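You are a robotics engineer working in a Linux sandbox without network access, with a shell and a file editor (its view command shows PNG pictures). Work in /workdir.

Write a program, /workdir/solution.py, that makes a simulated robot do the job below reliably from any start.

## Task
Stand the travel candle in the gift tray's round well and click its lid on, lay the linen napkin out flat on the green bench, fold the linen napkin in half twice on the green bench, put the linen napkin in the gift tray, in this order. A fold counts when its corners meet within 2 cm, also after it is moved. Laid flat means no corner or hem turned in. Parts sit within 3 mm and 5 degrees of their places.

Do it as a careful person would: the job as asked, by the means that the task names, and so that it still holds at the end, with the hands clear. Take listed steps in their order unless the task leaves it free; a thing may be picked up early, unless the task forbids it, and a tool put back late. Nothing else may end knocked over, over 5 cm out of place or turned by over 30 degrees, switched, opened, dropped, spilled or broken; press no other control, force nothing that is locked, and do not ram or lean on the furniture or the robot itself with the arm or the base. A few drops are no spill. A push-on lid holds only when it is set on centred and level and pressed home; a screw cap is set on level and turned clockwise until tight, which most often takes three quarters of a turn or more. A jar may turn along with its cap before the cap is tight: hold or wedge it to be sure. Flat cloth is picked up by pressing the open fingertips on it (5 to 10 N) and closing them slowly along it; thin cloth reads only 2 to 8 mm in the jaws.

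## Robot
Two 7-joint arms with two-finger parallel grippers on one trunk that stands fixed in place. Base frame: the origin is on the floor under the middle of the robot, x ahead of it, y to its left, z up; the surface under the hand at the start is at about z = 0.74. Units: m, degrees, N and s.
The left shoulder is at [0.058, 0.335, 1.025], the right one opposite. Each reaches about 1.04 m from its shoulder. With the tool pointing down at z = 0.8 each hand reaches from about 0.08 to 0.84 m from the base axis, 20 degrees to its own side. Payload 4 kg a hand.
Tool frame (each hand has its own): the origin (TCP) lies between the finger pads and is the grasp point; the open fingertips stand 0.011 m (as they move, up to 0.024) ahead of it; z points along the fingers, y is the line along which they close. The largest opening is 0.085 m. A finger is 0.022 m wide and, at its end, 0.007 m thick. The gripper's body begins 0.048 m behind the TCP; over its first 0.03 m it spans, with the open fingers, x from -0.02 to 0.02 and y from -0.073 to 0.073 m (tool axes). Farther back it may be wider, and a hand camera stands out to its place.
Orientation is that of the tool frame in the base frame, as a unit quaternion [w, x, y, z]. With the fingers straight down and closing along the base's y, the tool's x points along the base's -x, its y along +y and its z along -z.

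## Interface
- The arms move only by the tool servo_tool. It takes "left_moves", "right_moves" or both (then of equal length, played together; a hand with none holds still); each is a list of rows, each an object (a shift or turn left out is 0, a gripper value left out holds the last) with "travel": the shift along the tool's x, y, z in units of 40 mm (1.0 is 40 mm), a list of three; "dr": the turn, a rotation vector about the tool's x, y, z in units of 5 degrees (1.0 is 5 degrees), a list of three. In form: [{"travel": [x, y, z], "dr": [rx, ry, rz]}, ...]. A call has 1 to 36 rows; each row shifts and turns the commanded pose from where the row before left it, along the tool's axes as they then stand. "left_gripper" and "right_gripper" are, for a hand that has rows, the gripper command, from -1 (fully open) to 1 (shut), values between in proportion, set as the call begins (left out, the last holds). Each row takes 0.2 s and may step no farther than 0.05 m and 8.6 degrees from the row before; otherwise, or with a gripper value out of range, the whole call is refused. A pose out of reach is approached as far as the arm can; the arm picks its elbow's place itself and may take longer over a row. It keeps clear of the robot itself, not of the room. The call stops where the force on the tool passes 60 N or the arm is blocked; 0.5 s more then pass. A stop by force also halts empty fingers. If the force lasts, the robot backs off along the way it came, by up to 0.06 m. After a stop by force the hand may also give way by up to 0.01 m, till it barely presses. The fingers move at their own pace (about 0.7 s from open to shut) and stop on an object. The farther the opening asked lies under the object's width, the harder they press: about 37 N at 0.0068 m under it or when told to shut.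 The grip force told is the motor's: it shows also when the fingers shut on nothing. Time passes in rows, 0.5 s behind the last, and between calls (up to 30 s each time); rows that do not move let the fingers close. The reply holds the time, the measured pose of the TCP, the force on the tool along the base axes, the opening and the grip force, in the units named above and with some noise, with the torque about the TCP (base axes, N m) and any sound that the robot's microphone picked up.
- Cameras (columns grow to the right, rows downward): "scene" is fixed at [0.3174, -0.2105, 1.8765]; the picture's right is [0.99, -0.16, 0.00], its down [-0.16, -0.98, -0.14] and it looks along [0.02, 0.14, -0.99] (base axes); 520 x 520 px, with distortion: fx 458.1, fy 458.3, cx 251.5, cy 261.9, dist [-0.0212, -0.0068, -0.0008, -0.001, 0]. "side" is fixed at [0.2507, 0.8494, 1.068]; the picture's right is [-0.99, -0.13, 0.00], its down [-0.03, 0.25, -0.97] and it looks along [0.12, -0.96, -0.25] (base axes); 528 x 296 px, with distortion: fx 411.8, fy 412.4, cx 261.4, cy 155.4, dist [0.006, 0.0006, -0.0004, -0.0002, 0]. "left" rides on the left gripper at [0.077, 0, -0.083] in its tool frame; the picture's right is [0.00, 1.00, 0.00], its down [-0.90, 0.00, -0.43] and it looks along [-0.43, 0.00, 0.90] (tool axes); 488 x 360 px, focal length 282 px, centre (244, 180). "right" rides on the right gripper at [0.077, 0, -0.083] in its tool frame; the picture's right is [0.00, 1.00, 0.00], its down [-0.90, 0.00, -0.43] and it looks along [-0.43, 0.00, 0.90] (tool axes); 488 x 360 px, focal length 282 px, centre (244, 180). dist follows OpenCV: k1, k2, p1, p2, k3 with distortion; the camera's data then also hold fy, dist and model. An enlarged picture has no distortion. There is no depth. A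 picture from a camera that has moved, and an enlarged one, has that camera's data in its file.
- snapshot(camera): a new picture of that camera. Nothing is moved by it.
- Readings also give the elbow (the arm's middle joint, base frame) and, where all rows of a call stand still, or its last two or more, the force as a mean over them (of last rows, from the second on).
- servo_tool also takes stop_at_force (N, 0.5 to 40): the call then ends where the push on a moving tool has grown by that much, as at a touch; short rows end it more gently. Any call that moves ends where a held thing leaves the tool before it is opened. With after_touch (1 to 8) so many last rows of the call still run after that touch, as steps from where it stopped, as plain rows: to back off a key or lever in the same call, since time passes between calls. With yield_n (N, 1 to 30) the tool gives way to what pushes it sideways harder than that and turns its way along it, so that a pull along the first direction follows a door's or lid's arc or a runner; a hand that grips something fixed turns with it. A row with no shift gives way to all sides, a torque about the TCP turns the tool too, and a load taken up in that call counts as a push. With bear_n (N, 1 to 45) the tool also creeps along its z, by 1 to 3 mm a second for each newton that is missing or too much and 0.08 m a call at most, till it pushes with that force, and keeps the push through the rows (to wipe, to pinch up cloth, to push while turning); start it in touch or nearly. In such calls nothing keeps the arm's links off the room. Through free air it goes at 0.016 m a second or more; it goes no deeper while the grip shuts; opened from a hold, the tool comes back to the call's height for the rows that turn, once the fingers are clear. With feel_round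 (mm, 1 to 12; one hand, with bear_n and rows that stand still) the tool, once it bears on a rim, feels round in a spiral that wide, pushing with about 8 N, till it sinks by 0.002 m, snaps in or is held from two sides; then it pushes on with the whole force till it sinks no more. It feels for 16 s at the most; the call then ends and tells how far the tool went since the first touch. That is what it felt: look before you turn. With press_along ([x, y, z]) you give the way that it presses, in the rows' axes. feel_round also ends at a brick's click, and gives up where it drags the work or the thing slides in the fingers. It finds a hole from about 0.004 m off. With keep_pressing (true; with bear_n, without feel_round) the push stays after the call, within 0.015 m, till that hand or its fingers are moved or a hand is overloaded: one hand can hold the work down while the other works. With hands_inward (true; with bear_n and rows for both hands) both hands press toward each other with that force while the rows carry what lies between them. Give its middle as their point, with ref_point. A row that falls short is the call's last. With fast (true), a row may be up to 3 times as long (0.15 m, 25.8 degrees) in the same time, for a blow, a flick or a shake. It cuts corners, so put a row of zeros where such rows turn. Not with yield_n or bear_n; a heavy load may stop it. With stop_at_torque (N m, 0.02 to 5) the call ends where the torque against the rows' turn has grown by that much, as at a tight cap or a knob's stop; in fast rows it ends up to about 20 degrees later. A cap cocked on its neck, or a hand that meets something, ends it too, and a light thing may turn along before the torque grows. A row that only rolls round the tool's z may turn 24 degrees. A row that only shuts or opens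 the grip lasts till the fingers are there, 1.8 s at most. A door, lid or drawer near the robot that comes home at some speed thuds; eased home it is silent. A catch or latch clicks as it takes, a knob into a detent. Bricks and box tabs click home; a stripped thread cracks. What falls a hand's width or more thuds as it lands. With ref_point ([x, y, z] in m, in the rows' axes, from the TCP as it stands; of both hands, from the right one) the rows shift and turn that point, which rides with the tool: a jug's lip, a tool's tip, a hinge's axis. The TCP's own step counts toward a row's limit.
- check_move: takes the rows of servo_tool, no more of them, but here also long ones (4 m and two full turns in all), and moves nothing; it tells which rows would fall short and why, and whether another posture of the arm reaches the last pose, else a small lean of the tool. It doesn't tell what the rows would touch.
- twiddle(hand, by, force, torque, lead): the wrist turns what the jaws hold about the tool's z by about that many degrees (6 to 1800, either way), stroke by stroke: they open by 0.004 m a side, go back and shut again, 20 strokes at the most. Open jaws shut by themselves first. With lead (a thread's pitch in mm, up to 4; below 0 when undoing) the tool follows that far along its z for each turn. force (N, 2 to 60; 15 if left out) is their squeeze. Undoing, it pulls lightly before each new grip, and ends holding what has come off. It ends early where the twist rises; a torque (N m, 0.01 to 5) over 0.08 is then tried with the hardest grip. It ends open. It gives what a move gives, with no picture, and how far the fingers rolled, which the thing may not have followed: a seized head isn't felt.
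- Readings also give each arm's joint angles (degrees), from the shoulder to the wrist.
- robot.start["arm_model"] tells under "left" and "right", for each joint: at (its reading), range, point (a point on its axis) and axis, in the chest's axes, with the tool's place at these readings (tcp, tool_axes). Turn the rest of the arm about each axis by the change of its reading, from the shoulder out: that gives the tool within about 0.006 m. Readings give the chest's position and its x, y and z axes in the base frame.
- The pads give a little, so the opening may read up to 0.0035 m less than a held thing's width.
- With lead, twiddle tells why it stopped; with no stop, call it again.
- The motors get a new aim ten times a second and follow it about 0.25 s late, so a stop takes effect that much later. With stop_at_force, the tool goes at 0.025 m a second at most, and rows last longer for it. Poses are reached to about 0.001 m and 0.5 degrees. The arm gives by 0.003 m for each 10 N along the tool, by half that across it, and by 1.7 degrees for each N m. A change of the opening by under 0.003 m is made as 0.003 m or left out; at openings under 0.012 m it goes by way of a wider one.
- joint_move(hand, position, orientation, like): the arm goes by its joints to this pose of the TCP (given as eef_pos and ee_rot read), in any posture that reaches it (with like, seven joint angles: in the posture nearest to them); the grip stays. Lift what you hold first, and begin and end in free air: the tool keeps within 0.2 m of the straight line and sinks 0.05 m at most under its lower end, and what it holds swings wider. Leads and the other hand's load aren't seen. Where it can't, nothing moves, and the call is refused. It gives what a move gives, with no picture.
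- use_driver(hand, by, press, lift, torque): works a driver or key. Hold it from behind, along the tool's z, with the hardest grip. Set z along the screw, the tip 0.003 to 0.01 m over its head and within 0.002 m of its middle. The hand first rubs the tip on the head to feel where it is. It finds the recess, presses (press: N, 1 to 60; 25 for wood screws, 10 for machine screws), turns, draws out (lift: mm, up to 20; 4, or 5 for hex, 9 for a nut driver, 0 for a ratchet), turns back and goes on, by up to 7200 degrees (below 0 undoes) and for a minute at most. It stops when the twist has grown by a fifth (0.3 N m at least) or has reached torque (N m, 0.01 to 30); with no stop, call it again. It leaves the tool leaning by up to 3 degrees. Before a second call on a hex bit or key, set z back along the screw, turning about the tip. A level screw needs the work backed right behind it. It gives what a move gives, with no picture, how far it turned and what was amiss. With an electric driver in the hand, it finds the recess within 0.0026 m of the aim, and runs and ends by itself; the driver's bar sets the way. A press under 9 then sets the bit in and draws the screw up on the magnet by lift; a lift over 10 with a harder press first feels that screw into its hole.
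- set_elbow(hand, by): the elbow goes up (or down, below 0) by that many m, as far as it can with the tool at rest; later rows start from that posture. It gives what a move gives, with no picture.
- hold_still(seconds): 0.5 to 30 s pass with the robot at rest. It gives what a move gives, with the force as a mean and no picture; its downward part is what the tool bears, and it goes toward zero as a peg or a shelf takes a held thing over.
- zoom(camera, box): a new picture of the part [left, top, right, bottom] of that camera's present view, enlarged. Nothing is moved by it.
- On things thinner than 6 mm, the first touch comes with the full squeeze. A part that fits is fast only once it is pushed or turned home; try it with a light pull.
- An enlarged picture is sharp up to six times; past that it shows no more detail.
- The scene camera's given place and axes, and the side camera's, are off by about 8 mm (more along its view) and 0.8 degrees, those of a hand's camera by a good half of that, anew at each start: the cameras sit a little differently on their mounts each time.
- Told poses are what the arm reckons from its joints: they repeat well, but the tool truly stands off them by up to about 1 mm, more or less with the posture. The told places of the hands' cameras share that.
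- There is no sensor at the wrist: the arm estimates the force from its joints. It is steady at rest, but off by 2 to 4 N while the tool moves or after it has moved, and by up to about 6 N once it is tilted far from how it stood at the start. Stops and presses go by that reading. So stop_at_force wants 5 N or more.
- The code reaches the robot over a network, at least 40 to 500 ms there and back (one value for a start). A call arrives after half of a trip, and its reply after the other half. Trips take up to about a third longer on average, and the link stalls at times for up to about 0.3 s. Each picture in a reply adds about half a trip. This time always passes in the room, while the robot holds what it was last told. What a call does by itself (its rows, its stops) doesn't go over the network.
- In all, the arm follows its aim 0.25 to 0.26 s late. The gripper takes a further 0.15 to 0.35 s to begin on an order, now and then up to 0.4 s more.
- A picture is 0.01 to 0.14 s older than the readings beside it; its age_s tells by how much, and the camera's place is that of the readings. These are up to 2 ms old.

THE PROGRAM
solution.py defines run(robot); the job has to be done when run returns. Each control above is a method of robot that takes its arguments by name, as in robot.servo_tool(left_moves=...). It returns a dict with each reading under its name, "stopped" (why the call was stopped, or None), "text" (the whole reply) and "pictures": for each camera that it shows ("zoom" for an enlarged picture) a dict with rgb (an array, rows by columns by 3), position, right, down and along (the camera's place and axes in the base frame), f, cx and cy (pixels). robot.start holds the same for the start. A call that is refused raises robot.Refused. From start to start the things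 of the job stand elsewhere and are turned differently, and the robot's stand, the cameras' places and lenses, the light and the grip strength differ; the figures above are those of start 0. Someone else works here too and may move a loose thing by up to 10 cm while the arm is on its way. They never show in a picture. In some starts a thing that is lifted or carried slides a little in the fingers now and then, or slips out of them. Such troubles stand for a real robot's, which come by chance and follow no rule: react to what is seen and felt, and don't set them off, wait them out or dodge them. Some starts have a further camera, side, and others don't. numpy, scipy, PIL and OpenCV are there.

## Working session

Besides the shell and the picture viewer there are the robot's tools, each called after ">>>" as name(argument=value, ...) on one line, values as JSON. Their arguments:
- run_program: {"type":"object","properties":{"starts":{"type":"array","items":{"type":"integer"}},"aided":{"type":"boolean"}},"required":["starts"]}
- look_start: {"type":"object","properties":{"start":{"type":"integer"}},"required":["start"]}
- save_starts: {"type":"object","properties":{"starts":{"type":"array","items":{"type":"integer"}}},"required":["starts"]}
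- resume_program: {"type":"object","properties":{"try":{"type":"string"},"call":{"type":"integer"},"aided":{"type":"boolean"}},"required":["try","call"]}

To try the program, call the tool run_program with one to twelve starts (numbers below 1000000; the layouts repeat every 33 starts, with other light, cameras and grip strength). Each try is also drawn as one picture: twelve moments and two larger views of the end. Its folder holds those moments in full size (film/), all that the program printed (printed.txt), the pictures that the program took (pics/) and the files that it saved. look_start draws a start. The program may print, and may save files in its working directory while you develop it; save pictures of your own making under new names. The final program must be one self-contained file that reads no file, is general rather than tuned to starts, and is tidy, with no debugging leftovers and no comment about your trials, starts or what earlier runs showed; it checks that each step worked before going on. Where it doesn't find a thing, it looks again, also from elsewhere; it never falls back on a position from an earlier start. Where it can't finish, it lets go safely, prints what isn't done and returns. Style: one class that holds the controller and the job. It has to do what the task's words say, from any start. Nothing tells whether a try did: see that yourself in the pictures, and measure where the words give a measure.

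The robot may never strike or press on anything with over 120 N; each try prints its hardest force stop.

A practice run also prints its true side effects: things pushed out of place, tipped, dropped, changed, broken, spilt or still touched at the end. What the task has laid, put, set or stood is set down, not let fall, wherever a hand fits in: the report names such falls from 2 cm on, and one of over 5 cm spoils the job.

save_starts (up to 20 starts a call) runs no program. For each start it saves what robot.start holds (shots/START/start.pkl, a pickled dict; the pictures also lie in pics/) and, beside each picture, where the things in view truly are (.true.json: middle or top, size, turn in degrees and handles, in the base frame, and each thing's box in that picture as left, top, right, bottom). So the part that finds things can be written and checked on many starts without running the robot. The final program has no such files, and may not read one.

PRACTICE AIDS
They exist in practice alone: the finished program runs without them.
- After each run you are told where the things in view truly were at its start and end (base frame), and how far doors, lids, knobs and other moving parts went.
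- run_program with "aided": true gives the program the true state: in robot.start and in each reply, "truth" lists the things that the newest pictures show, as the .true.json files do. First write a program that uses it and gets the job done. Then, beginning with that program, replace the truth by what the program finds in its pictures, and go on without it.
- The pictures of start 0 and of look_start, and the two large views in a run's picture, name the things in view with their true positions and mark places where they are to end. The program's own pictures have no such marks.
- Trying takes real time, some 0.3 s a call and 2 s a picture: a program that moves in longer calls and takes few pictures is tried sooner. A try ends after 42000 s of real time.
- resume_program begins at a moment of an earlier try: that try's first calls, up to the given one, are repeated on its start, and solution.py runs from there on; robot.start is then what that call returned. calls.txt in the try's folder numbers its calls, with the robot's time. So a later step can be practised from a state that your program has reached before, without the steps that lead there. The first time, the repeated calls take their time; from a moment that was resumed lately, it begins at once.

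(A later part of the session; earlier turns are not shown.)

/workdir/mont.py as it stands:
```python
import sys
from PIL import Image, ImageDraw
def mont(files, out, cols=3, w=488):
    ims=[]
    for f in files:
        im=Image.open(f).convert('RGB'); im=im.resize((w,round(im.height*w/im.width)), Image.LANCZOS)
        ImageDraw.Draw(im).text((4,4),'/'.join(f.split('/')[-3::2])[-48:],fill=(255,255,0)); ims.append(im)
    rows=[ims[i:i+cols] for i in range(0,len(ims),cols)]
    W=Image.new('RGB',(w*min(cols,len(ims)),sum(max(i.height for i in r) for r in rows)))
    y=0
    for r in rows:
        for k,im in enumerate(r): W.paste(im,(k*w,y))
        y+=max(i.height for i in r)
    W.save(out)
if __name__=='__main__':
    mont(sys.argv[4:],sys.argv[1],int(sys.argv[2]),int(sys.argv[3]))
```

>>> run_program(starts=[34,38,39,46,47,49,52,55,56,59,61,35], aided=true)

```text
start 34: the program ran to its end; ended at 183 s after 121 calls; force stops 0; side effects: gift napkin is still touched; picture: runs/007_start34/film.png
truly, at the start (base frame, m): travel candle middle [0.522, 0.379, 0.76], turned 34.0 degrees; travel candle lid middle [0.527, 0.218, 0.746], turned 74.0 degrees; linen napkin middle [0.778, 0.262, 0.762], its own corners [[0.669, 0.28, 0.746], [0.752, 0.202, 0.741], [0.735, 0.193, 0.748], [0.864, 0.356, 0.741]], 24% lying open; green bench top [0.794, 0.0, 0.74], turned -90.0 degrees; gift tray top [0.682, -0.335, 0.745], turned -90.0 degrees; gift tray middle [0.649, -0.335, 0.752], turned -90.0 degrees
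truly, at the end (base frame, m): travel candle middle [0.54, -0.334, 0.768], turned 35.0 degrees; travel candle lid middle [0.54, -0.334, 0.784], turned 74.0 degrees; linen napkin middle [0.617, 0.127, 0.749], its own corners [[0.605, 0.117, 0.741], [0.459, 0.03, 0.741], [0.567, 0.145, 0.74], [0.766, 0.247, 0.768]], 42% lying open; green bench top [0.794, 0.0, 0.74], turned -90.0 degrees; gift tray top [0.683, -0.335, 0.745], turned -90.0 degrees; short pink pillar candle middle [1.052, 0.567, 0.775], turned -75.0 degrees

start 38: the program ran to its end; ended at 178 s after 104 calls; force stops 0; side effects: gift napkin is still touched; picture: runs/007_start38/film.png
truly, at the start (base frame, m): travel candle middle [0.568, 0.113, 0.76], turned 24.0 degrees; travel candle lid middle [0.422, 0.201, 0.746], turned -15.0 degrees; linen napkin middle [0.697, 0.3, 0.762], its own corners [[0.602, 0.314, 0.753], [0.671, 0.239, 0.741], [0.683, 0.21, 0.792], [0.755, 0.43, 0.746]], 23% lying open; green bench top [0.694, 0.0, 0.74], turned -90.0 degrees; gift tray top [0.582, -0.335, 0.745], turned -90.0 degrees; gift tray middle [0.549, -0.335, 0.752], turned -90.0 degrees
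truly, at the end (base frame, m): travel candle middle [0.439, -0.336, 0.768], turned 23.0 degrees; travel candle lid middle [0.439, -0.336, 0.784], turned -52.0 degrees; linen napkin middle [0.562, 0.151, 0.75], its own corners [[0.472, 0.121, 0.754], [0.407, 0.002, 0.741], [0.604, 0.126, 0.74], [0.671, 0.244, 0.771]], 34% lying open; green bench top [0.694, 0.0, 0.74], turned -90.0 degrees; gift tray top [0.582, -0.335, 0.745], turned -90.0 degrees

start 39: the program ran to its end; ended at 169 s after 110 calls; force stops 0; side effects: gift napkin is still touched; picture: runs/007_start39/film.png
truly, at the start (base frame, m): travel candle middle [0.356, 0.125, 0.76], turned 0.0 degrees; travel candle lid middle [0.462, 0.41, 0.746], turned -117.0 degrees; linen napkin middle [0.587, 0.197, 0.764], its own corners [[0.507, 0.243, 0.741], [0.527, 0.138, 0.741], [0.529, 0.119, 0.756], [0.693, 0.272, 0.741]], 19% lying open; green bench top [0.644, -0.05, 0.74], turned -90.0 degrees; gift tray top [0.532, -0.385, 0.745], turned -90.0 degrees; gift tray middle [0.499, -0.385, 0.752], turned -90.0 degrees
truly, at the end (base frame, m): travel candle middle [0.388, -0.384, 0.768], turned -45.0 degrees; travel candle lid middle [0.388, -0.384, 0.784], turned -117.0 degrees; linen napkin middle [0.49, 0.134, 0.749], its own corners [[0.402, 0.091, 0.742], [0.362, 0.052, 0.741], [0.518, 0.094, 0.741], [0.654, 0.238, 0.762]], 48% lying open; green bench top [0.644, -0.05, 0.74], turned -90.0 degrees; gift tray top [0.532, -0.385, 0.745], turned -90.0 degrees
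ine 650, in pinch
    self.go({h: self.touching(h, xy, yaw, 0.008, opening) for h, (xy, yaw) in spots.items()}, opening)
    ~~~~~~~^^^^^^^^^^^^^^^^^^^^^^^^^^^^^^^^^^^^^^^^^^^^^^^^^^^^^^^^^^^^^^^^^^^^^^^^^^^^^^^^^^^^^^^^^^^
  File "solution.py", line 401, in go
    raise RuntimeError(f'the {hand} hand does not get to {p[:3].round(2)}')
RuntimeError: the right hand does not get to [0.51 0.11 0.77]

start 46: the program ran to its end; ended at 274 s after 210 calls; force stops 0; side effects: none; picture: runs/007_start46/film.png
truly, at the start (base frame, m): travel candle middle [0.332, -0.015, 0.76], turned -84.0 degrees; travel candle lid middle [0.39, 0.228, 0.746], turned -68.0 degrees; linen napkin middle [0.552, 0.179, 0.763], its own corners [[0.451, 0.208, 0.75], [0.503, 0.11, 0.741], [0.517, 0.117, 0.741], [0.659, 0.268, 0.741]], 21% lying open; green bench top [0.594, -0.1, 0.74], turned -90.0 degrees; gift tray top [0.482, -0.435, 0.745], turned -90.0 degrees; gift tray middle [0.449, -0.435, 0.752], turned -90.0 degrees
truly, at the end (base frame, m): travel candle middle [0.337, -0.437, 0.768], turned -119.0 degrees; travel candle lid middle [0.35, -0.072, 0.746], turned -26.0 degrees; linen napkin middle [0.552, 0.179, 0.763], its own corners [[0.451, 0.208, 0.75], [0.503, 0.11, 0.741], [0.517, 0.117, 0.741], [0.659, 0.268, 0.741]], 21% lying open; green bench top [0.594, -0.1, 0.74], turned -90.0 degrees; gift tray top [0.481, -0.435, 0.745], turned -90.0 degrees; gift tray middle [0.448, -0.436, 0.752], turned -90.0 degrees
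last):
  File "solution.py", line 852, in run
    _run(r)
    ~~~~^^^
  File "solution.py", line 666, in run
    job.close_candle()
    ~~~~~~~~~~~~~~~~^^
  File "solution.py", line 620, in close_candle
    self.bring('lid')
    ~~~~~~~~~~^^^^^^^
  File "solution.py", line 613, in bring
    raise RuntimeError(f'the {kind} does not get to its place')
RuntimeError: the lid does not get to its place

start 47: the program ran to its end; ended at 160 s after 98 calls; force stops 0; side effects: gift napkin is still touched; picture: runs/007_start47/film.png
truly, at the start (base frame, m): travel candle middle [0.587, 0.342, 0.76], turned 126.0 degrees; travel candle lid middle [0.499, 0.113, 0.746], turned 3.0 degrees; linen napkin middle [0.715, 0.258, 0.761], its own corners [[0.608, 0.264, 0.741], [0.689, 0.188, 0.741], [0.697, 0.175, 0.765], [0.797, 0.393, 0.741]], 26% lying open; green bench top [0.744, -0.05, 0.74], turned -90.0 degrees; gift tray top [0.632, -0.385, 0.745], turned -90.0 degrees; gift tray middle [0.599, -0.385, 0.752], turned -90.0 degrees
truly, at the end (base frame, m): travel candle middle [0.489, -0.384, 0.768], turned 82.0 degrees; travel candle lid middle [0.489, -0.384, 0.784], turned -35.0 degrees; linen napkin middle [0.715, 0.258, 0.761], its own corners [[0.608, 0.264, 0.741], [0.689, 0.188, 0.741], [0.697, 0.175, 0.764], [0.796, 0.393, 0.741]], 26% lying open; green bench top [0.744, -0.05, 0.74], turned -90.0 degrees; gift tray top [0.632, -0.385, 0.745], turned -90.0 degrees; gift tray middle [0.599, -0.385, 0.752], turned -90.0 degrees

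start 49: the program ran to its end; ended at 252 s after 144 calls; force stops 0; side effects: gift napkin is still touched; picture: runs/007_start49/film.png
truly, at the start (base frame, m): travel candle middle [0.622, 0.247, 0.76], turned 171.0 degrees; travel candle lid middle [0.495, -0.01, 0.746], turned 18.0 degrees; linen napkin middle [0.701, 0.162, 0.763], its own corners [[0.622, 0.193, 0.748], [0.639, 0.092, 0.741], [0.672, 0.086, 0.741], [0.794, 0.272, 0.741]], 22% lying open; green bench top [0.744, -0.15, 0.74], turned -90.0 degrees; gift tray top [0.632, -0.485, 0.745], turned -90.0 degrees; gift tray middle [0.599, -0.485, 0.752], turned -90.0 degrees
truly, at the end (base frame, m): travel candle middle [0.489, -0.486, 0.768], turned 70.0 degrees; travel candle lid middle [0.489, -0.486, 0.784], turned -24.0 degrees; linen napkin middle [0.678, -0.051, 0.745], its own corners [[0.678, -0.082, 0.741], [0.533, -0.097, 0.741], [0.557, 0.102, 0.74], [0.789, 0.005, 0.763]], 55% lying open; green bench top [0.744, -0.15, 0.74], turned -90.0 degrees; gift tray top [0.632, -0.485, 0.745], turned -90.0 degrees; gift tray middle [0.599, -0.485, 0.752], turned -90.0 degrees

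start 52: the program ran to its end; ended at 127 s after 96 calls; force stops 0; side effects: gift napkin is still touched; picture: runs/007_start52/film.png
truly, at the start (base frame, m): travel candle middle [0.488, -0.023, 0.76], turned 49.0 degrees; travel candle lid middle [0.428, 0.208, 0.746], turned 19.0 degrees; linen napkin middle [0.657, 0.157, 0.766], its own corners [[0.552, 0.185, 0.741], [0.63, 0.092, 0.741], [0.63, 0.096, 0.78], [0.746, 0.278, 0.741]], 27% lying open; green bench top [0.694, -0.1, 0.74], turned -90.0 degrees; gift tray top [0.582, -0.435, 0.745], turned -90.0 degrees; gift tray middle [0.549, -0.435, 0.752], turned -90.0 degrees
truly, at the end (base frame, m): travel candle middle [0.439, -0.433, 0.768], turned 12.0 degrees; travel candle lid middle [0.439, -0.433, 0.784], turned -27.0 degrees; linen napkin middle [0.657, 0.157, 0.766], its own corners [[0.552, 0.185, 0.741], [0.63, 0.092, 0.741], [0.63, 0.096, 0.78], [0.747, 0.278, 0.741]], 27% lying open; green bench top [0.694, -0.1, 0.74], turned -90.0 degrees; gift tray top [0.582, -0.434, 0.745], turned -90.0 degrees; short pink pillar candle middle [0.952, 0.467, 0.775], turned -75.0 degrees; gift tray middle [0.549, -0.434, 0.752], turned -90.0 degrees; tall pink pillar candle middle [0.974, 0.55, 0.79], turned -99.0 degrees

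start 55: the program ran to its end; ended at 189 s after 123 calls; force stops 0; side effects: none; picture: runs/007_start55/film.png
truly, at the start (base frame, m): travel candle middle [0.457, 0.263, 0.76], turned -142.0 degrees; travel candle lid middle [0.452, 0.182, 0.746], turned -170.0 degrees; linen napkin middle [0.622, 0.34, 0.762], its own corners [[0.515, 0.38, 0.748], [0.596, 0.27, 0.741], [0.602, 0.273, 0.756], [0.705, 0.452, 0.748]], 22% lying open; green bench top [0.694, 0.0, 0.74], turned -90.0 degrees; gift tray top [0.582, -0.335, 0.745], turned -90.0 degrees; gift tray middle [0.549, -0.335, 0.752], turned -90.0 degrees
truly, at the end (base frame, m): travel candle middle [0.439, -0.334, 0.768], turned -157.0 degrees; travel candle lid middle [0.439, -0.334, 0.784], turned 150.0 degrees; linen napkin middle [0.536, 0.168, 0.749], its own corners [[0.435, 0.176, 0.752], [0.436, 0.049, 0.741], [0.475, 0.338, 0.741], [0.691, 0.178, 0.767]], 46% lying open; green bench top [0.694, 0.0, 0.74], turned -90.0 degrees; gift tray top [0.582, -0.335, 0.745], turned -90.0 degrees; gift tray middle [0.549, -0.335, 0.752], turned -90.0 degrees
line 650, in pinch
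    self.go({h: self.touching(h, xy, yaw, 0.008, opening) for h, (xy, yaw) in spots.items()}, opening)
    ~~~~~~~^^^^^^^^^^^^^^^^^^^^^^^^^^^^^^^^^^^^^^^^^^^^^^^^^^^^^^^^^^^^^^^^^^^^^^^^^^^^^^^^^^^^^^^^^^^
  File "solution.py", line 401, in go
    raise RuntimeError(f'the {hand} hand does not get to {p[:3].round(2)}')
RuntimeError: the left hand does not get to [0.45 0.17 0.77]

start 56: the program ran to its end; ended at 195 s after 108 calls; force stops 0; side effects: gift napkin is still touched; picture: runs/007_start56/film.png
truly, at the start (base frame, m): travel candle middle [0.415, 0.19, 0.76], turned 26.0 degrees; travel candle lid middle [0.422, 0.377, 0.746], turned 68.0 degrees; linen napkin middle [0.643, 0.326, 0.761], its own corners [[0.565, 0.353, 0.741], [0.589, 0.265, 0.741], [0.602, 0.272, 0.741], [0.762, 0.414, 0.741]], 21% lying open; green bench top [0.644, 0.0, 0.74], turned -90.0 degrees; gift tray top [0.532, -0.335, 0.745], turned -90.0 degrees; gift tray middle [0.499, -0.335, 0.752], turned -90.0 degrees
truly, at the end (base frame, m): travel candle middle [0.389, -0.336, 0.768], turned -13.0 degrees; travel candle lid middle [0.389, -0.336, 0.784], turned 68.0 degrees; linen napkin middle [0.502, 0.127, 0.748], its own corners [[0.417, 0.064, 0.742], [0.371, 0.013, 0.741], [0.523, 0.126, 0.741], [0.666, 0.242, 0.763]], 54% lying open; green bench top [0.644, 0.0, 0.74], turned -90.0 degrees; gift tray top [0.532, -0.335, 0.745], turned -90.0 degrees; gift tray middle [0.499, -0.335, 0.752], turned -90.0 degrees

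start 59: the program ran to its end; ended at 166 s after 114 calls; force stops 0; side effects: gift napkin is still touched; picture: runs/007_start59/film.png
truly, at the start (base frame, m): travel candle middle [0.435, 0.435, 0.76], turned 94.0 degrees; travel candle lid middle [0.494, 0.29, 0.746], turned 117.0 degrees; linen napkin middle [0.56, 0.493, 0.761], its own corners [[0.478, 0.55, 0.746], [0.485, 0.443, 0.741], [0.562, 0.403, 0.818], [0.675, 0.57, 0.741]], 23% lying open; green bench top [0.644, 0.15, 0.74], turned -90.0 degrees; gift tray top [0.532, -0.185, 0.745], turned -90.0 degrees; gift tray middle [0.499, -0.185, 0.752], turned -90.0 degrees
truly, at the end (base frame, m): travel candle middle [0.389, -0.184, 0.768], turned 65.0 degrees; travel candle lid middle [0.389, -0.184, 0.784], turned 131.0 degrees; linen napkin middle [0.501, 0.293, 0.755], its own corners [[0.43, 0.224, 0.751], [0.329, 0.181, 0.741], [0.508, 0.18, 0.741], [0.666, 0.387, 0.763]], 39% lying open; green bench top [0.644, 0.15, 0.74], turned -90.0 degrees; gift tray top [0.532, -0.185, 0.745], turned -90.0 degrees; short pink pillar candle middle [0.902, 0.717, 0.775], turned -75.0 degrees
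File "solution.py", line 706, in run
    job.go({'right': overhead('right', start + 0.18 * way, 0.42)}, WIDEST); job.look('right'); job.look('left')
    ~~~~~~^^^^^^^^^^^^^^^^^^^^^^^^^^^^^^^^^^^^^^^^^^^^^^^^^^^^^^^^^^^^^^^^
  File "solution.py", line 401, in go
    raise RuntimeError(f'the {hand} hand does not get to {p[:3].round(2)}')
RuntimeError: the right hand does not get to [0.38 0.2  1.06]

start 61: the program ran to its end; ended at 182 s after 118 calls; force stops 0; side effects: none; picture: runs/007_start61/film.png
truly, at the start (base frame, m): travel candle middle [0.645, 0.188, 0.76], turned -52.0 degrees; travel candle lid middle [0.541, 0.301, 0.746], turned 0.0 degrees; linen napkin middle [0.802, 0.305, 0.761], its own corners [[0.704, 0.338, 0.744], [0.718, 0.245, 0.741], [0.767, 0.237, 0.775], [0.918, 0.377, 0.741]], 23% lying open; green bench top [0.794, 0.0, 0.74], turned -90.0 degrees; gift tray top [0.682, -0.335, 0.745], turned -90.0 degrees; gift tray middle [0.649, -0.335, 0.752], turned -90.0 degrees
truly, at the end (base frame, m): travel candle middle [0.539, -0.336, 0.768], turned -60.0 degrees; travel candle lid middle [0.539, -0.336, 0.784], turned 0.0 degrees; linen napkin middle [0.803, 0.305, 0.759], its own corners [[0.704, 0.339, 0.743], [0.718, 0.245, 0.741], [0.769, 0.234, 0.773], [0.92, 0.378, 0.741]], 24% lying open; green bench top [0.794, 0.0, 0.74], turned -90.0 degrees; gift tray top [0.682, -0.335, 0.745], turned -90.0 degrees; gift tray middle [0.649, -0.335, 0.752], turned -90.0 degrees
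line 650, in pinch
    self.go({h: self.touching(h, xy, yaw, 0.008, opening) for h, (xy, yaw) in spots.items()}, opening)
    ~~~~~~~^^^^^^^^^^^^^^^^^^^^^^^^^^^^^^^^^^^^^^^^^^^^^^^^^^^^^^^^^^^^^^^^^^^^^^^^^^^^^^^^^^^^^^^^^^^
  File "solution.py", line 401, in go
    raise RuntimeError(f'the {hand} hand does not get to {p[:3].round(2)}')
RuntimeError: the left hand does not get to [0.89 0.37 0.77]

start 35: the program ran to its end; ended at 271 s after 213 calls; force stops 0; side effects: none; picture: runs/007_start35/film.png
truly, at the start (base frame, m): travel candle middle [0.353, 0.21, 0.76], turned 171.0 degrees; travel candle lid middle [0.355, 0.299, 0.746], turned 153.0 degrees; linen napkin middle [0.499, 0.081, 0.761], its own corners [[0.392, 0.116, 0.741], [0.439, 0.006, 0.741], [0.476, -0.009, 0.757], [0.62, 0.16, 0.741]], 26% lying open; green bench top [0.544, -0.15, 0.74], turned -90.0 degrees; gift tray top [0.432, -0.485, 0.745], turned -90.0 degrees; gift tray middle [0.399, -0.485, 0.752], turned -90.0 degrees
truly, at the end (base frame, m): travel candle middle [0.289, -0.483, 0.768], turned 145.0 degrees; travel candle lid middle [0.319, -0.105, 0.746], turned -92.0 degrees; linen napkin middle [0.499, 0.081, 0.761], its own corners [[0.392, 0.116, 0.741], [0.439, 0.006, 0.741], [0.476, -0.009, 0.757], [0.62, 0.16, 0.741]], 26% lying open; green bench top [0.544, -0.15, 0.74], turned -90.0 degrees; gift tray top [0.433, -0.484, 0.745], turned -90.0 degrees; gift tray middle [0.4, -0.484, 0.752], turned -90.0 degrees
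last):
  File "solution.py", line 852, in run
    _run(r)
    ~~~~^^^
  File "solution.py", line 666, in run
    job.close_candle()
    ~~~~~~~~~~~~~~~~^^
  File "solution.py", line 620, in close_candle
    self.bring('lid')
    ~~~~~~~~~~^^^^^^^
  File "solution.py", line 613, in bring
    raise RuntimeError(f'the {kind} does not get to its place')
RuntimeError: the lid does not get to its place
```

```bash
cd /workdir; cat > cl.sh <<'E'
#!/bin/bash
# cl.sh run [width]: compact log of the cloth part
sed -n '/VARIANT/,$p' /workdir/runs/$1/log.txt | sed -e 's/servo_tool //' -e "s/'//g" -e 's/_moves//g' -e 's/_gripper/G/g' -e 's/the force on the tool changed by as much as was asked.*/FORCE/' -e 's/snapshot {camera: \(.\)[a-z]*} real/snap \1/' -e 's/orientation: [^]]*], like: [^]]*]//' -e '/^#[0-9]* snap [lr]/s/ nap.*//' -e 's/left/L/g; s/right/R/g; s/, /,/g' | grep -v '^  File\|^    [~^]\|^    _run\|^    job\|^    self\|^    raise' | cut -c1-${2:-230}
E
chmod +x cl.sh; ./cl.sh 007_start55 300; ./cl.sh 007_start47; ./cl.sh 007_start38; ./cl.sh 007_start61 330
```

```text
    VARIANT bear False fold_h 0.13
#86 snap s 2 nap [[0.515,0.38,0.748],[0.596,0.27,0.741],[0.602,0.273,0.756],[0.705,0.452,0.748]] open 0.22 top 0.809
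#87 {R: 3,fast: True,RG: -1.0} real 4 t=113.5 | r [0.3607,-0.2998,1.001] F[0.9,-0.5,-1.4] w0.0852 g0.0
#88 joint_move {hand: R,position: [0.4,-0.3,1.0],} real 19 t=121.3 | r [0.3999,-0.3001,1.0003] F[-2.1,-2.1,0.3] w0.0852 g0.1
#89 joint_move {hand: L,position: [0.562,0.34,0.99],} real 23 t=129.7 | l [0.5622,0.34,0.9901] F[-0.4,1.2,0.3] w0.0852 g0.0
#90 snap l 1
#91 {L: 2,fast: True} real 4 t=131.7 | l [0.5621,0.221,0.9692] F[-1.8,-0.2,0.7] w0.0852 g0.1
#92 snap l 1
#93 {L: 4,fast: True} real 3 t=133.3 | l [0.561,0.4605,0.9703] F[-2.1,-0.6,0.5] w0.0852 g0.0
#94 snap l 1
    corner 3 [0.705,0.452,0.748] closing [-0.5954,-0.8034]
#95 {L: 4,fast: True,LG: 0.294} real 15 t=136.2 | l [0.6934,0.435,0.7714] F[-0.4,-0.4,0.3] w0.0296 g0.1
#96 {L: 1} real 9 t=137.2 | l [0.6943,0.4361,0.7653] F[0.6,0.5,5.2] w0.0296 g0.0
#97 {L: 1,LG: 1.0} real 18 t=138.6 | l [0.6949,0.437,0.7666] F[-0.5,1.9,7.3] w0.008 g41.4
#98 {L: 18} real 52 t=143.6 | l [0.3209,-0.0488,1.2126] F[-1.7,1.7,-0.1] w0.002 g41.6
#99 snap s 3 nap [[0.325,-0.015,0.888],[0.368,-0.093,0.769],[0.378,-0.008,0.913],[0.319,-0.049,1.187]] open 0.12 top 1.203
#100 snap l 3
#101 {L: 16} real 52 t=148.6 | l [0.6706,0.2458,0.7938] F[-0.9,0.3,0.8] w0.002 g42.0
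#102 {R: 6,fast: True,RG: -1.0} real 24 t=151.2 | r [0.3983,0.0656,1.059] F[-0.7,0.5,0.6] w0.0852 g0.0
#103 snap r 2
#104 snap l 3
#105 snap s 3 nap [[0.491,0.13,0.754],[0.443,-0.044,0.741],[0.573,0.186,0.741],[0.669,0.245,0.768]] open 0.35 top 0.784
    second 0 [0.491,0.13,0.754] [0.8062,-0.5917]
#106 {R: 9,fast: True,RG: 0.294} real 34 t=155.1 | r [0.5071,0.1194,0.7712] F[0.0,-1.7,0.1] w0.0304 g0.5
#107 {R: 1} real 11 t=156.0 | r [0.5068,0.1187,0.766] F[-1.3,-0.3,7.0] w0.0304 g1.0
#108 {R: 1,RG: 1.0} real 93 t=161.6 | r [0.5074,0.1192,0.7667] F[-0.2,-0.9,5.5] w0.0012 g1.6
#109 {L: 12,R: 12} real 42 t=165.5 | l [0.3102,0.1196,1.1029] F[-0.6,1.2,1.5] w0.002 g42.1 | r [0.3104,-0.1205,1.1013] F[0.7,-2.0,-1.6] w0.0 g34.0
#110 {L: 26,R: 26,stop_at_force: 5} real 49 t=171.3 | l [0.3103,0.1686,1.1059] F[-1.2,0.5,0.0] w0.002 g41.8 | r [0.3103,-0.1703,1.1038] F[-1.9,0.1,-0.5] w0.0 g34.2
    half 0.1694
#111 snap s 3 nap [[0.279,0.198,0.784],[0.397,0.04,0.741],[0.299,0.274,0.812],[0.309,0.167,1.081]] open 0.17 top 1.097
#112 snap l 3
#113 {L: 15,R: 15} real 41 t=175.5 | l [0.6983,0.1667,0.7704] F[-1.3,0.6,4.4] w0.002 g41.9 | r [0.7002,-0.1684,0.7711] F[-1.4,-1.1,-1.8] w0.0 g33.4
#114 {L: 1,R: 1,LG: 0.059,RG: 0.059} real 18 t=177.9 | l [0.698,0.1668,0.7705] F[-0.3,-0.1,-0.1] w0.0399 g0.1 | r [0.6998,-0.1681,0.7704] F[-1.0,-0.9,-1.2] w0.0399 g0.1
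#115 {L: 1,R: 1} real 5 t=178.8 | l [0.7069,0.1673,0.7973] F[-1.2,1.5,-1.8] w0.0399 g0.1 | r [0.7096,-0.1684,0.8005] F[-1.3,-0.2,-0.2] w0.0399 g0.1
#116 {L: 5,R: 5,fast: True,LG: -1.0,RG: -1.0} real 5 t=181.1 | l [0.5508,0.1308,1.0308] F[-0.7,0.9,0.7] w0.0852 g0.0 | r [0.5507,-0.1289,1.0295] F[1.1,-1.9,0.9] w0.0852 g0.0
#117 snap l 1
#118 snap r 1
#119 snap s 1 nap [[0.435,0.176,0.752],[0.436,0.049,0.741],[0.475,0.338,0.741],[0.691,0.178,0.767]] open 0.46 top 0.769
    sides [0.2564,0.1275,0.2916,0.2701] 0.46
#120 {L: 6,R: 6,fast: True,LG: 0.294,RG: 0.294} real 6 t=184.8 | l [0.4597,0.1698,0.8573] F[-0.5,0.9,0.4] w0.0299 g0.1 | r [0.4369,0.0708,0.8357] F[-2.1,-1.2,-1.5] w0.0296 g0.1 || L hand out of reach,approached as far as the arm can: row 5 (row 5: the arm would meet the other arm; short by 0.023 m a
#121 {L: 2} real 2 t=185.9 | l [0.4597,0.1716,0.9103] F[-1.1,0.2,-0.3] w0.0299 g0.1
#122 joint_move {hand: L,position: [0.455,0.173,0.91],} real 4 t=188.3 | l [0.4545,0.173,0.9101] F[-1.2,1.1,0.0] w0.0299 g0.1
#123 {L: 3,LG: 0.294} real 2 t=189.3 | l [0.4549,0.173,0.855] F[-0.3,0.5,1.1] w0.0299 g0.0 || L hand out of reach,approached as far as the arm can: row 2 (row 2: the arm would meet the other arm; short by 0.038 m and 0.0 degrees)
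    Traceback (most recent call last):
    if attempt or not job.pinch(spots,bear=bear): return
                      ~~~~~~~~~^^^^^^^^^^^^^^^^^^
RuntimeError: the L hand does not get to [0.45 0.17 0.77]

    VARIANT bear True fold_h 0.09
#84 snap s 2 nap [[0.608,0.264,0.741],[0.689,0.188,0.741],[0.697,0.175,0.764],[0.797,0.393,0.741]] open 0.26 top 0.809
#85 {R: 4,fast: True,RG: -1.0} real 5 t=130.2 | r [0.3602,-0.3,1.0002] F[-1.1,-1.1,-1.5] w0.0851 g0.1
#86 joint_move {hand: R,position: [0.4,-0.3,1.0],} real 16 t=136.8 | r [0.4006,-0.3003,1.0] F[-1.7,-1.8,0.9] w0.0851 g0.1
#87 joint_move {hand: L,position: [0.655,0.258,0.99],} real 20 t=144.8 | l [0.6556,0.2583,0.9901] F[-1.8,-1.0,-1.2] w0.0851 g0.1
#88 snap l 2
#89 {L: 2,fast: True} real 4 t=146.7 | l [0.6547,0.137,0.9692] F[-1.4,-0.4,-0.6] w0.0851 g0.0
#90 snap l 1
#91 {L: 4,fast: True} real 5 t=148.9 | l [0.6541,0.3784,0.969] F[-0.5,-1.1,-0.5] w0.0851 g0.1
#92 snap l 2
    corner 3 [0.797,0.393,0.741] closing [-0.0409,0.7286]
#93 {L: 4,fast: True,LG: 0.294} real 5 t=151.2 | l [0.7871,0.3778,0.777] F[-1.3,-0.7,2.1] w0.0301 g0.1
#94 {L: 3} real 3 t=152.7 | l [0.7855,0.3777,0.9065] F[-0.8,-1.8,-1.7] w0.0301 g0.1
#95 joint_move {hand: L,position: [0.785,0.376,0.91],} real 5 t=154.4 | l [0.785,0.3756,0.9102] F[-1.3,-0.5,-0.2] w0.0301 g0.0
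#96 {L: 3,LG: 0.294} real 8 t=156.7 | l [0.7843,0.376,0.7738] F[-0.3,-0.4,-1.1] w0.0301 g0.1
#97 {L: 2,bear_n: 7} real 5 t=157.9 | l [0.7849,0.3757,0.7659] F[-1.1,-1.2,0.1] w0.0301 g0.1
#98 {L: 2,bear_n: 7,LG: 1.0} real 10 t=159.6 | l [0.7855,0.3758,0.7652] F[-1.0,0.1,2.9] w0.0 g16.7
    EMPTY
    VARIANT bear True fold_h 0.13
#82 snap s 2 nap [[0.602,0.314,0.753],[0.671,0.239,0.741],[0.683,0.21,0.792],[0.755,0.43,0.746]] open 0.23 top 0.805
#83 {R: 3,fast: True,RG: -1.0} real 4 t=129.6 | r [0.3603,-0.2994,0.9995] F[-0.4,-2.2,1.3] w0.0847 g0.0
#84 joint_move {hand: R,position: [0.4,-0.3,1.0],} real 15 t=136.1 | r [0.4006,-0.3002,0.9995] F[1.1,-1.9,-1.4] w0.0847 g0.1
#85 joint_move {hand: L,position: [0.637,0.3,0.99],} real 17 t=143.5 | l [0.6373,0.3003,0.9897] F[-0.2,-0.1,-0.4] w0.0851 g0.2
#86 snap l 2
#87 {L: 2,fast: True} real 3 t=145.2 | l [0.6377,0.18,0.9706] F[-0.6,0.7,-0.8] w0.0851 g0.0
#88 snap l 1
#89 {L: 4,fast: True} real 4 t=147.3 | l [0.6362,0.4198,0.9691] F[-0.6,0.0,0.1] w0.0851 g0.0
#90 snap l 2
    corner 3 [0.755,0.43,0.746] closing [-0.4074,-0.9132]
#91 {L: 4,fast: True,LG: 0.294} real 11 t=150.1 | l [0.7452,0.4126,0.7702] F[-0.6,-0.2,-0.6] w0.03 g0.0
#92 {L: 2,bear_n: 7} real 10 t=151.3 | l [0.7454,0.4131,0.7652] F[-0.8,1.4,1.2] w0.03 g0.0
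#93 {L: 2,bear_n: 7,LG: 1.0} real 62 t=157.3 | l [0.747,0.4119,0.7656] F[-1.9,-1.5,6.8] w0.0033 g8.0
#94 {L: 18} real 59 t=161.9 | l [0.323,-0.0492,1.2136] F[-1.8,-0.4,0.0] w0.003 g6.3
#95 snap s 5 nap [[0.343,0.034,0.902],[0.374,0.0,0.773],[0.353,-0.077,0.937],[0.321,-0.05,1.191]] open 0.13 top 1.214
#96 snap l 6
#97 {L: 16} real 47 t=167.0 | l [0.6731,0.2461,0.7931] F[-0.5,-0.1,-0.4] w0.003 g5.9
#98 {R: 6,fast: True,RG: -1.0} real 35 t=169.7 | r [0.3981,0.0651,1.0597] F[-0.6,0.6,-2.1] w0.0847 g0.0
#99 snap r 5
#100 snap l 8
#101 snap s 7 nap [[0.464,0.115,0.758],[0.4,0.0,0.741],[0.603,0.13,0.741],[0.671,0.244,0.771]] open 0.36 top 0.794
    second 2 [0.603,0.13,0.741] [-0.7182,0.6958]
#102 {R: 10,fast: True,RG: 0.294} real 44 t=174.4 | r [0.5871,0.1442,0.7714] F[0.4,-0.6,1.2] w0.0296 g0.0
#103 {R: 2,bear_n: 7} real 18 t=175.7 | r [0.5876,0.1438,0.7668] F[0.7,0.4,1.2] w0.03 g0.2
#104 {R: 2,bear_n: 7,RG: 1.0} real 34 t=178.1 | r [0.5883,0.145,0.7668] F[-1.4,-0.2,7.0] w0.0 g34.6
    EMPTY
    VARIANT bear True fold_h 0.09
#106 snap s 2 nap [[0.704,0.338,0.744],[0.718,0.245,0.741],[0.767,0.237,0.775],[0.918,0.377,0.741]] open 0.23 top 0.804
#107 {R: 4,fast: True,RG: -1.0} real 5 t=154.5 | r [0.3602,-0.2996,1.0003] F[-1.2,0.3,0.9] w0.0853 g0.0
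#108 joint_move {hand: R,position: [0.4,-0.3,1.0],} real 18 t=162.4 | r [0.3999,-0.3005,1.0004] F[-1.2,1.4,0.4] w0.0853 g0.0
#109 joint_move {hand: L,position: [0.742,0.305,0.99],} real 23 t=171.9 | l [0.7422,0.3047,0.99] F[0.3,-0.6,1.5] w0.0853 g0.0
#110 snap l 2
#111 {L: 2,fast: True} real 3 t=173.5 | l [0.7428,0.1858,0.9703] F[-0.1,-0.3,-0.1] w0.0853 g0.1
#112 snap l 1
#113 {L: 4,fast: True} real 4 t=175.5 | l [0.742,0.4236,0.9681] F[0.0,-1.0,1.2] w0.0853 g0.1
#114 snap l 1
    corner 3 [0.918,0.377,0.741] closing [-0.0315,0.843]
#115 {L: 4,fast: True,LG: 0.294} real 7 t=177.5 | l [0.8941,0.3677,0.7832] F[2.8,0.4,2.7] w0.0305 g0.1
#116 {L: 3} real 8 t=178.8 | l [0.8932,0.3693,0.9012] F[0.5,0.7,-0.3] w0.0305 g0.1
#117 joint_move {hand: L,position: [0.891,0.366,0.91],} real 3 t=180.0 | l [0.8913,0.3658,0.9102] F[-0.6,-0.1,1.0] w0.0305 g0.1
#118 {L: 3,LG: 0.294} real 5 t=181.4 | l [0.8919,0.3665,0.7779] F[0.3,0.0,3.4] w0.0305 g0.0
    Traceback (most recent call last):
    if not job.pinch({L: (spot,job.cloth_yaw(L,closing))},bear=bear):
           ~~~~~~~~~^^^^^^^^^^^^^^^^^^^^^^^^^^^^^^^^^^^^^^^^^^^^^^^^^^^^^^^^^^^^^
RuntimeError: the L hand does not get to [0.89 0.37 0.77]
```

```bash
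cd /workdir; python - <<'E'
from mont import mont
import glob
F=[]
for s in (34,38,39,49,55,56):
    L=[l for l in open(f'runs/007_start{s}/log.txt')]
    k=[i for i,l in enumerate(L) if l.strip().startswith('second')][0]
    n=[int(l.split()[0][1:]) for l in L[:k] if l.startswith('#')][-1]
    F+=[f'runs/007_start{s}/pics/{n-2:03d}_right.png', sorted(f for f in glob.glob(f'runs/007_start{s}/pics/*_scene.png') if int(f.split('/')[-1][:3])<n)[-1]]
mont(F,'v/m.png',4,488)
E
```

```text
Traceback (most recent call last):
  File "<stdin>", line 9, in <module>
  File "/workdir/mont.py", line 6, in mont
    im=Image.open(f).convert('RGB'); im=im.resize((w,round(im.height*w/im.width)), Image.LANCZOS)
       ~~~~~~~~~~^^^
FileNotFoundError: [Errno 2] No such file or directory: 'runs/007_start34/pics/116_right.png'
```

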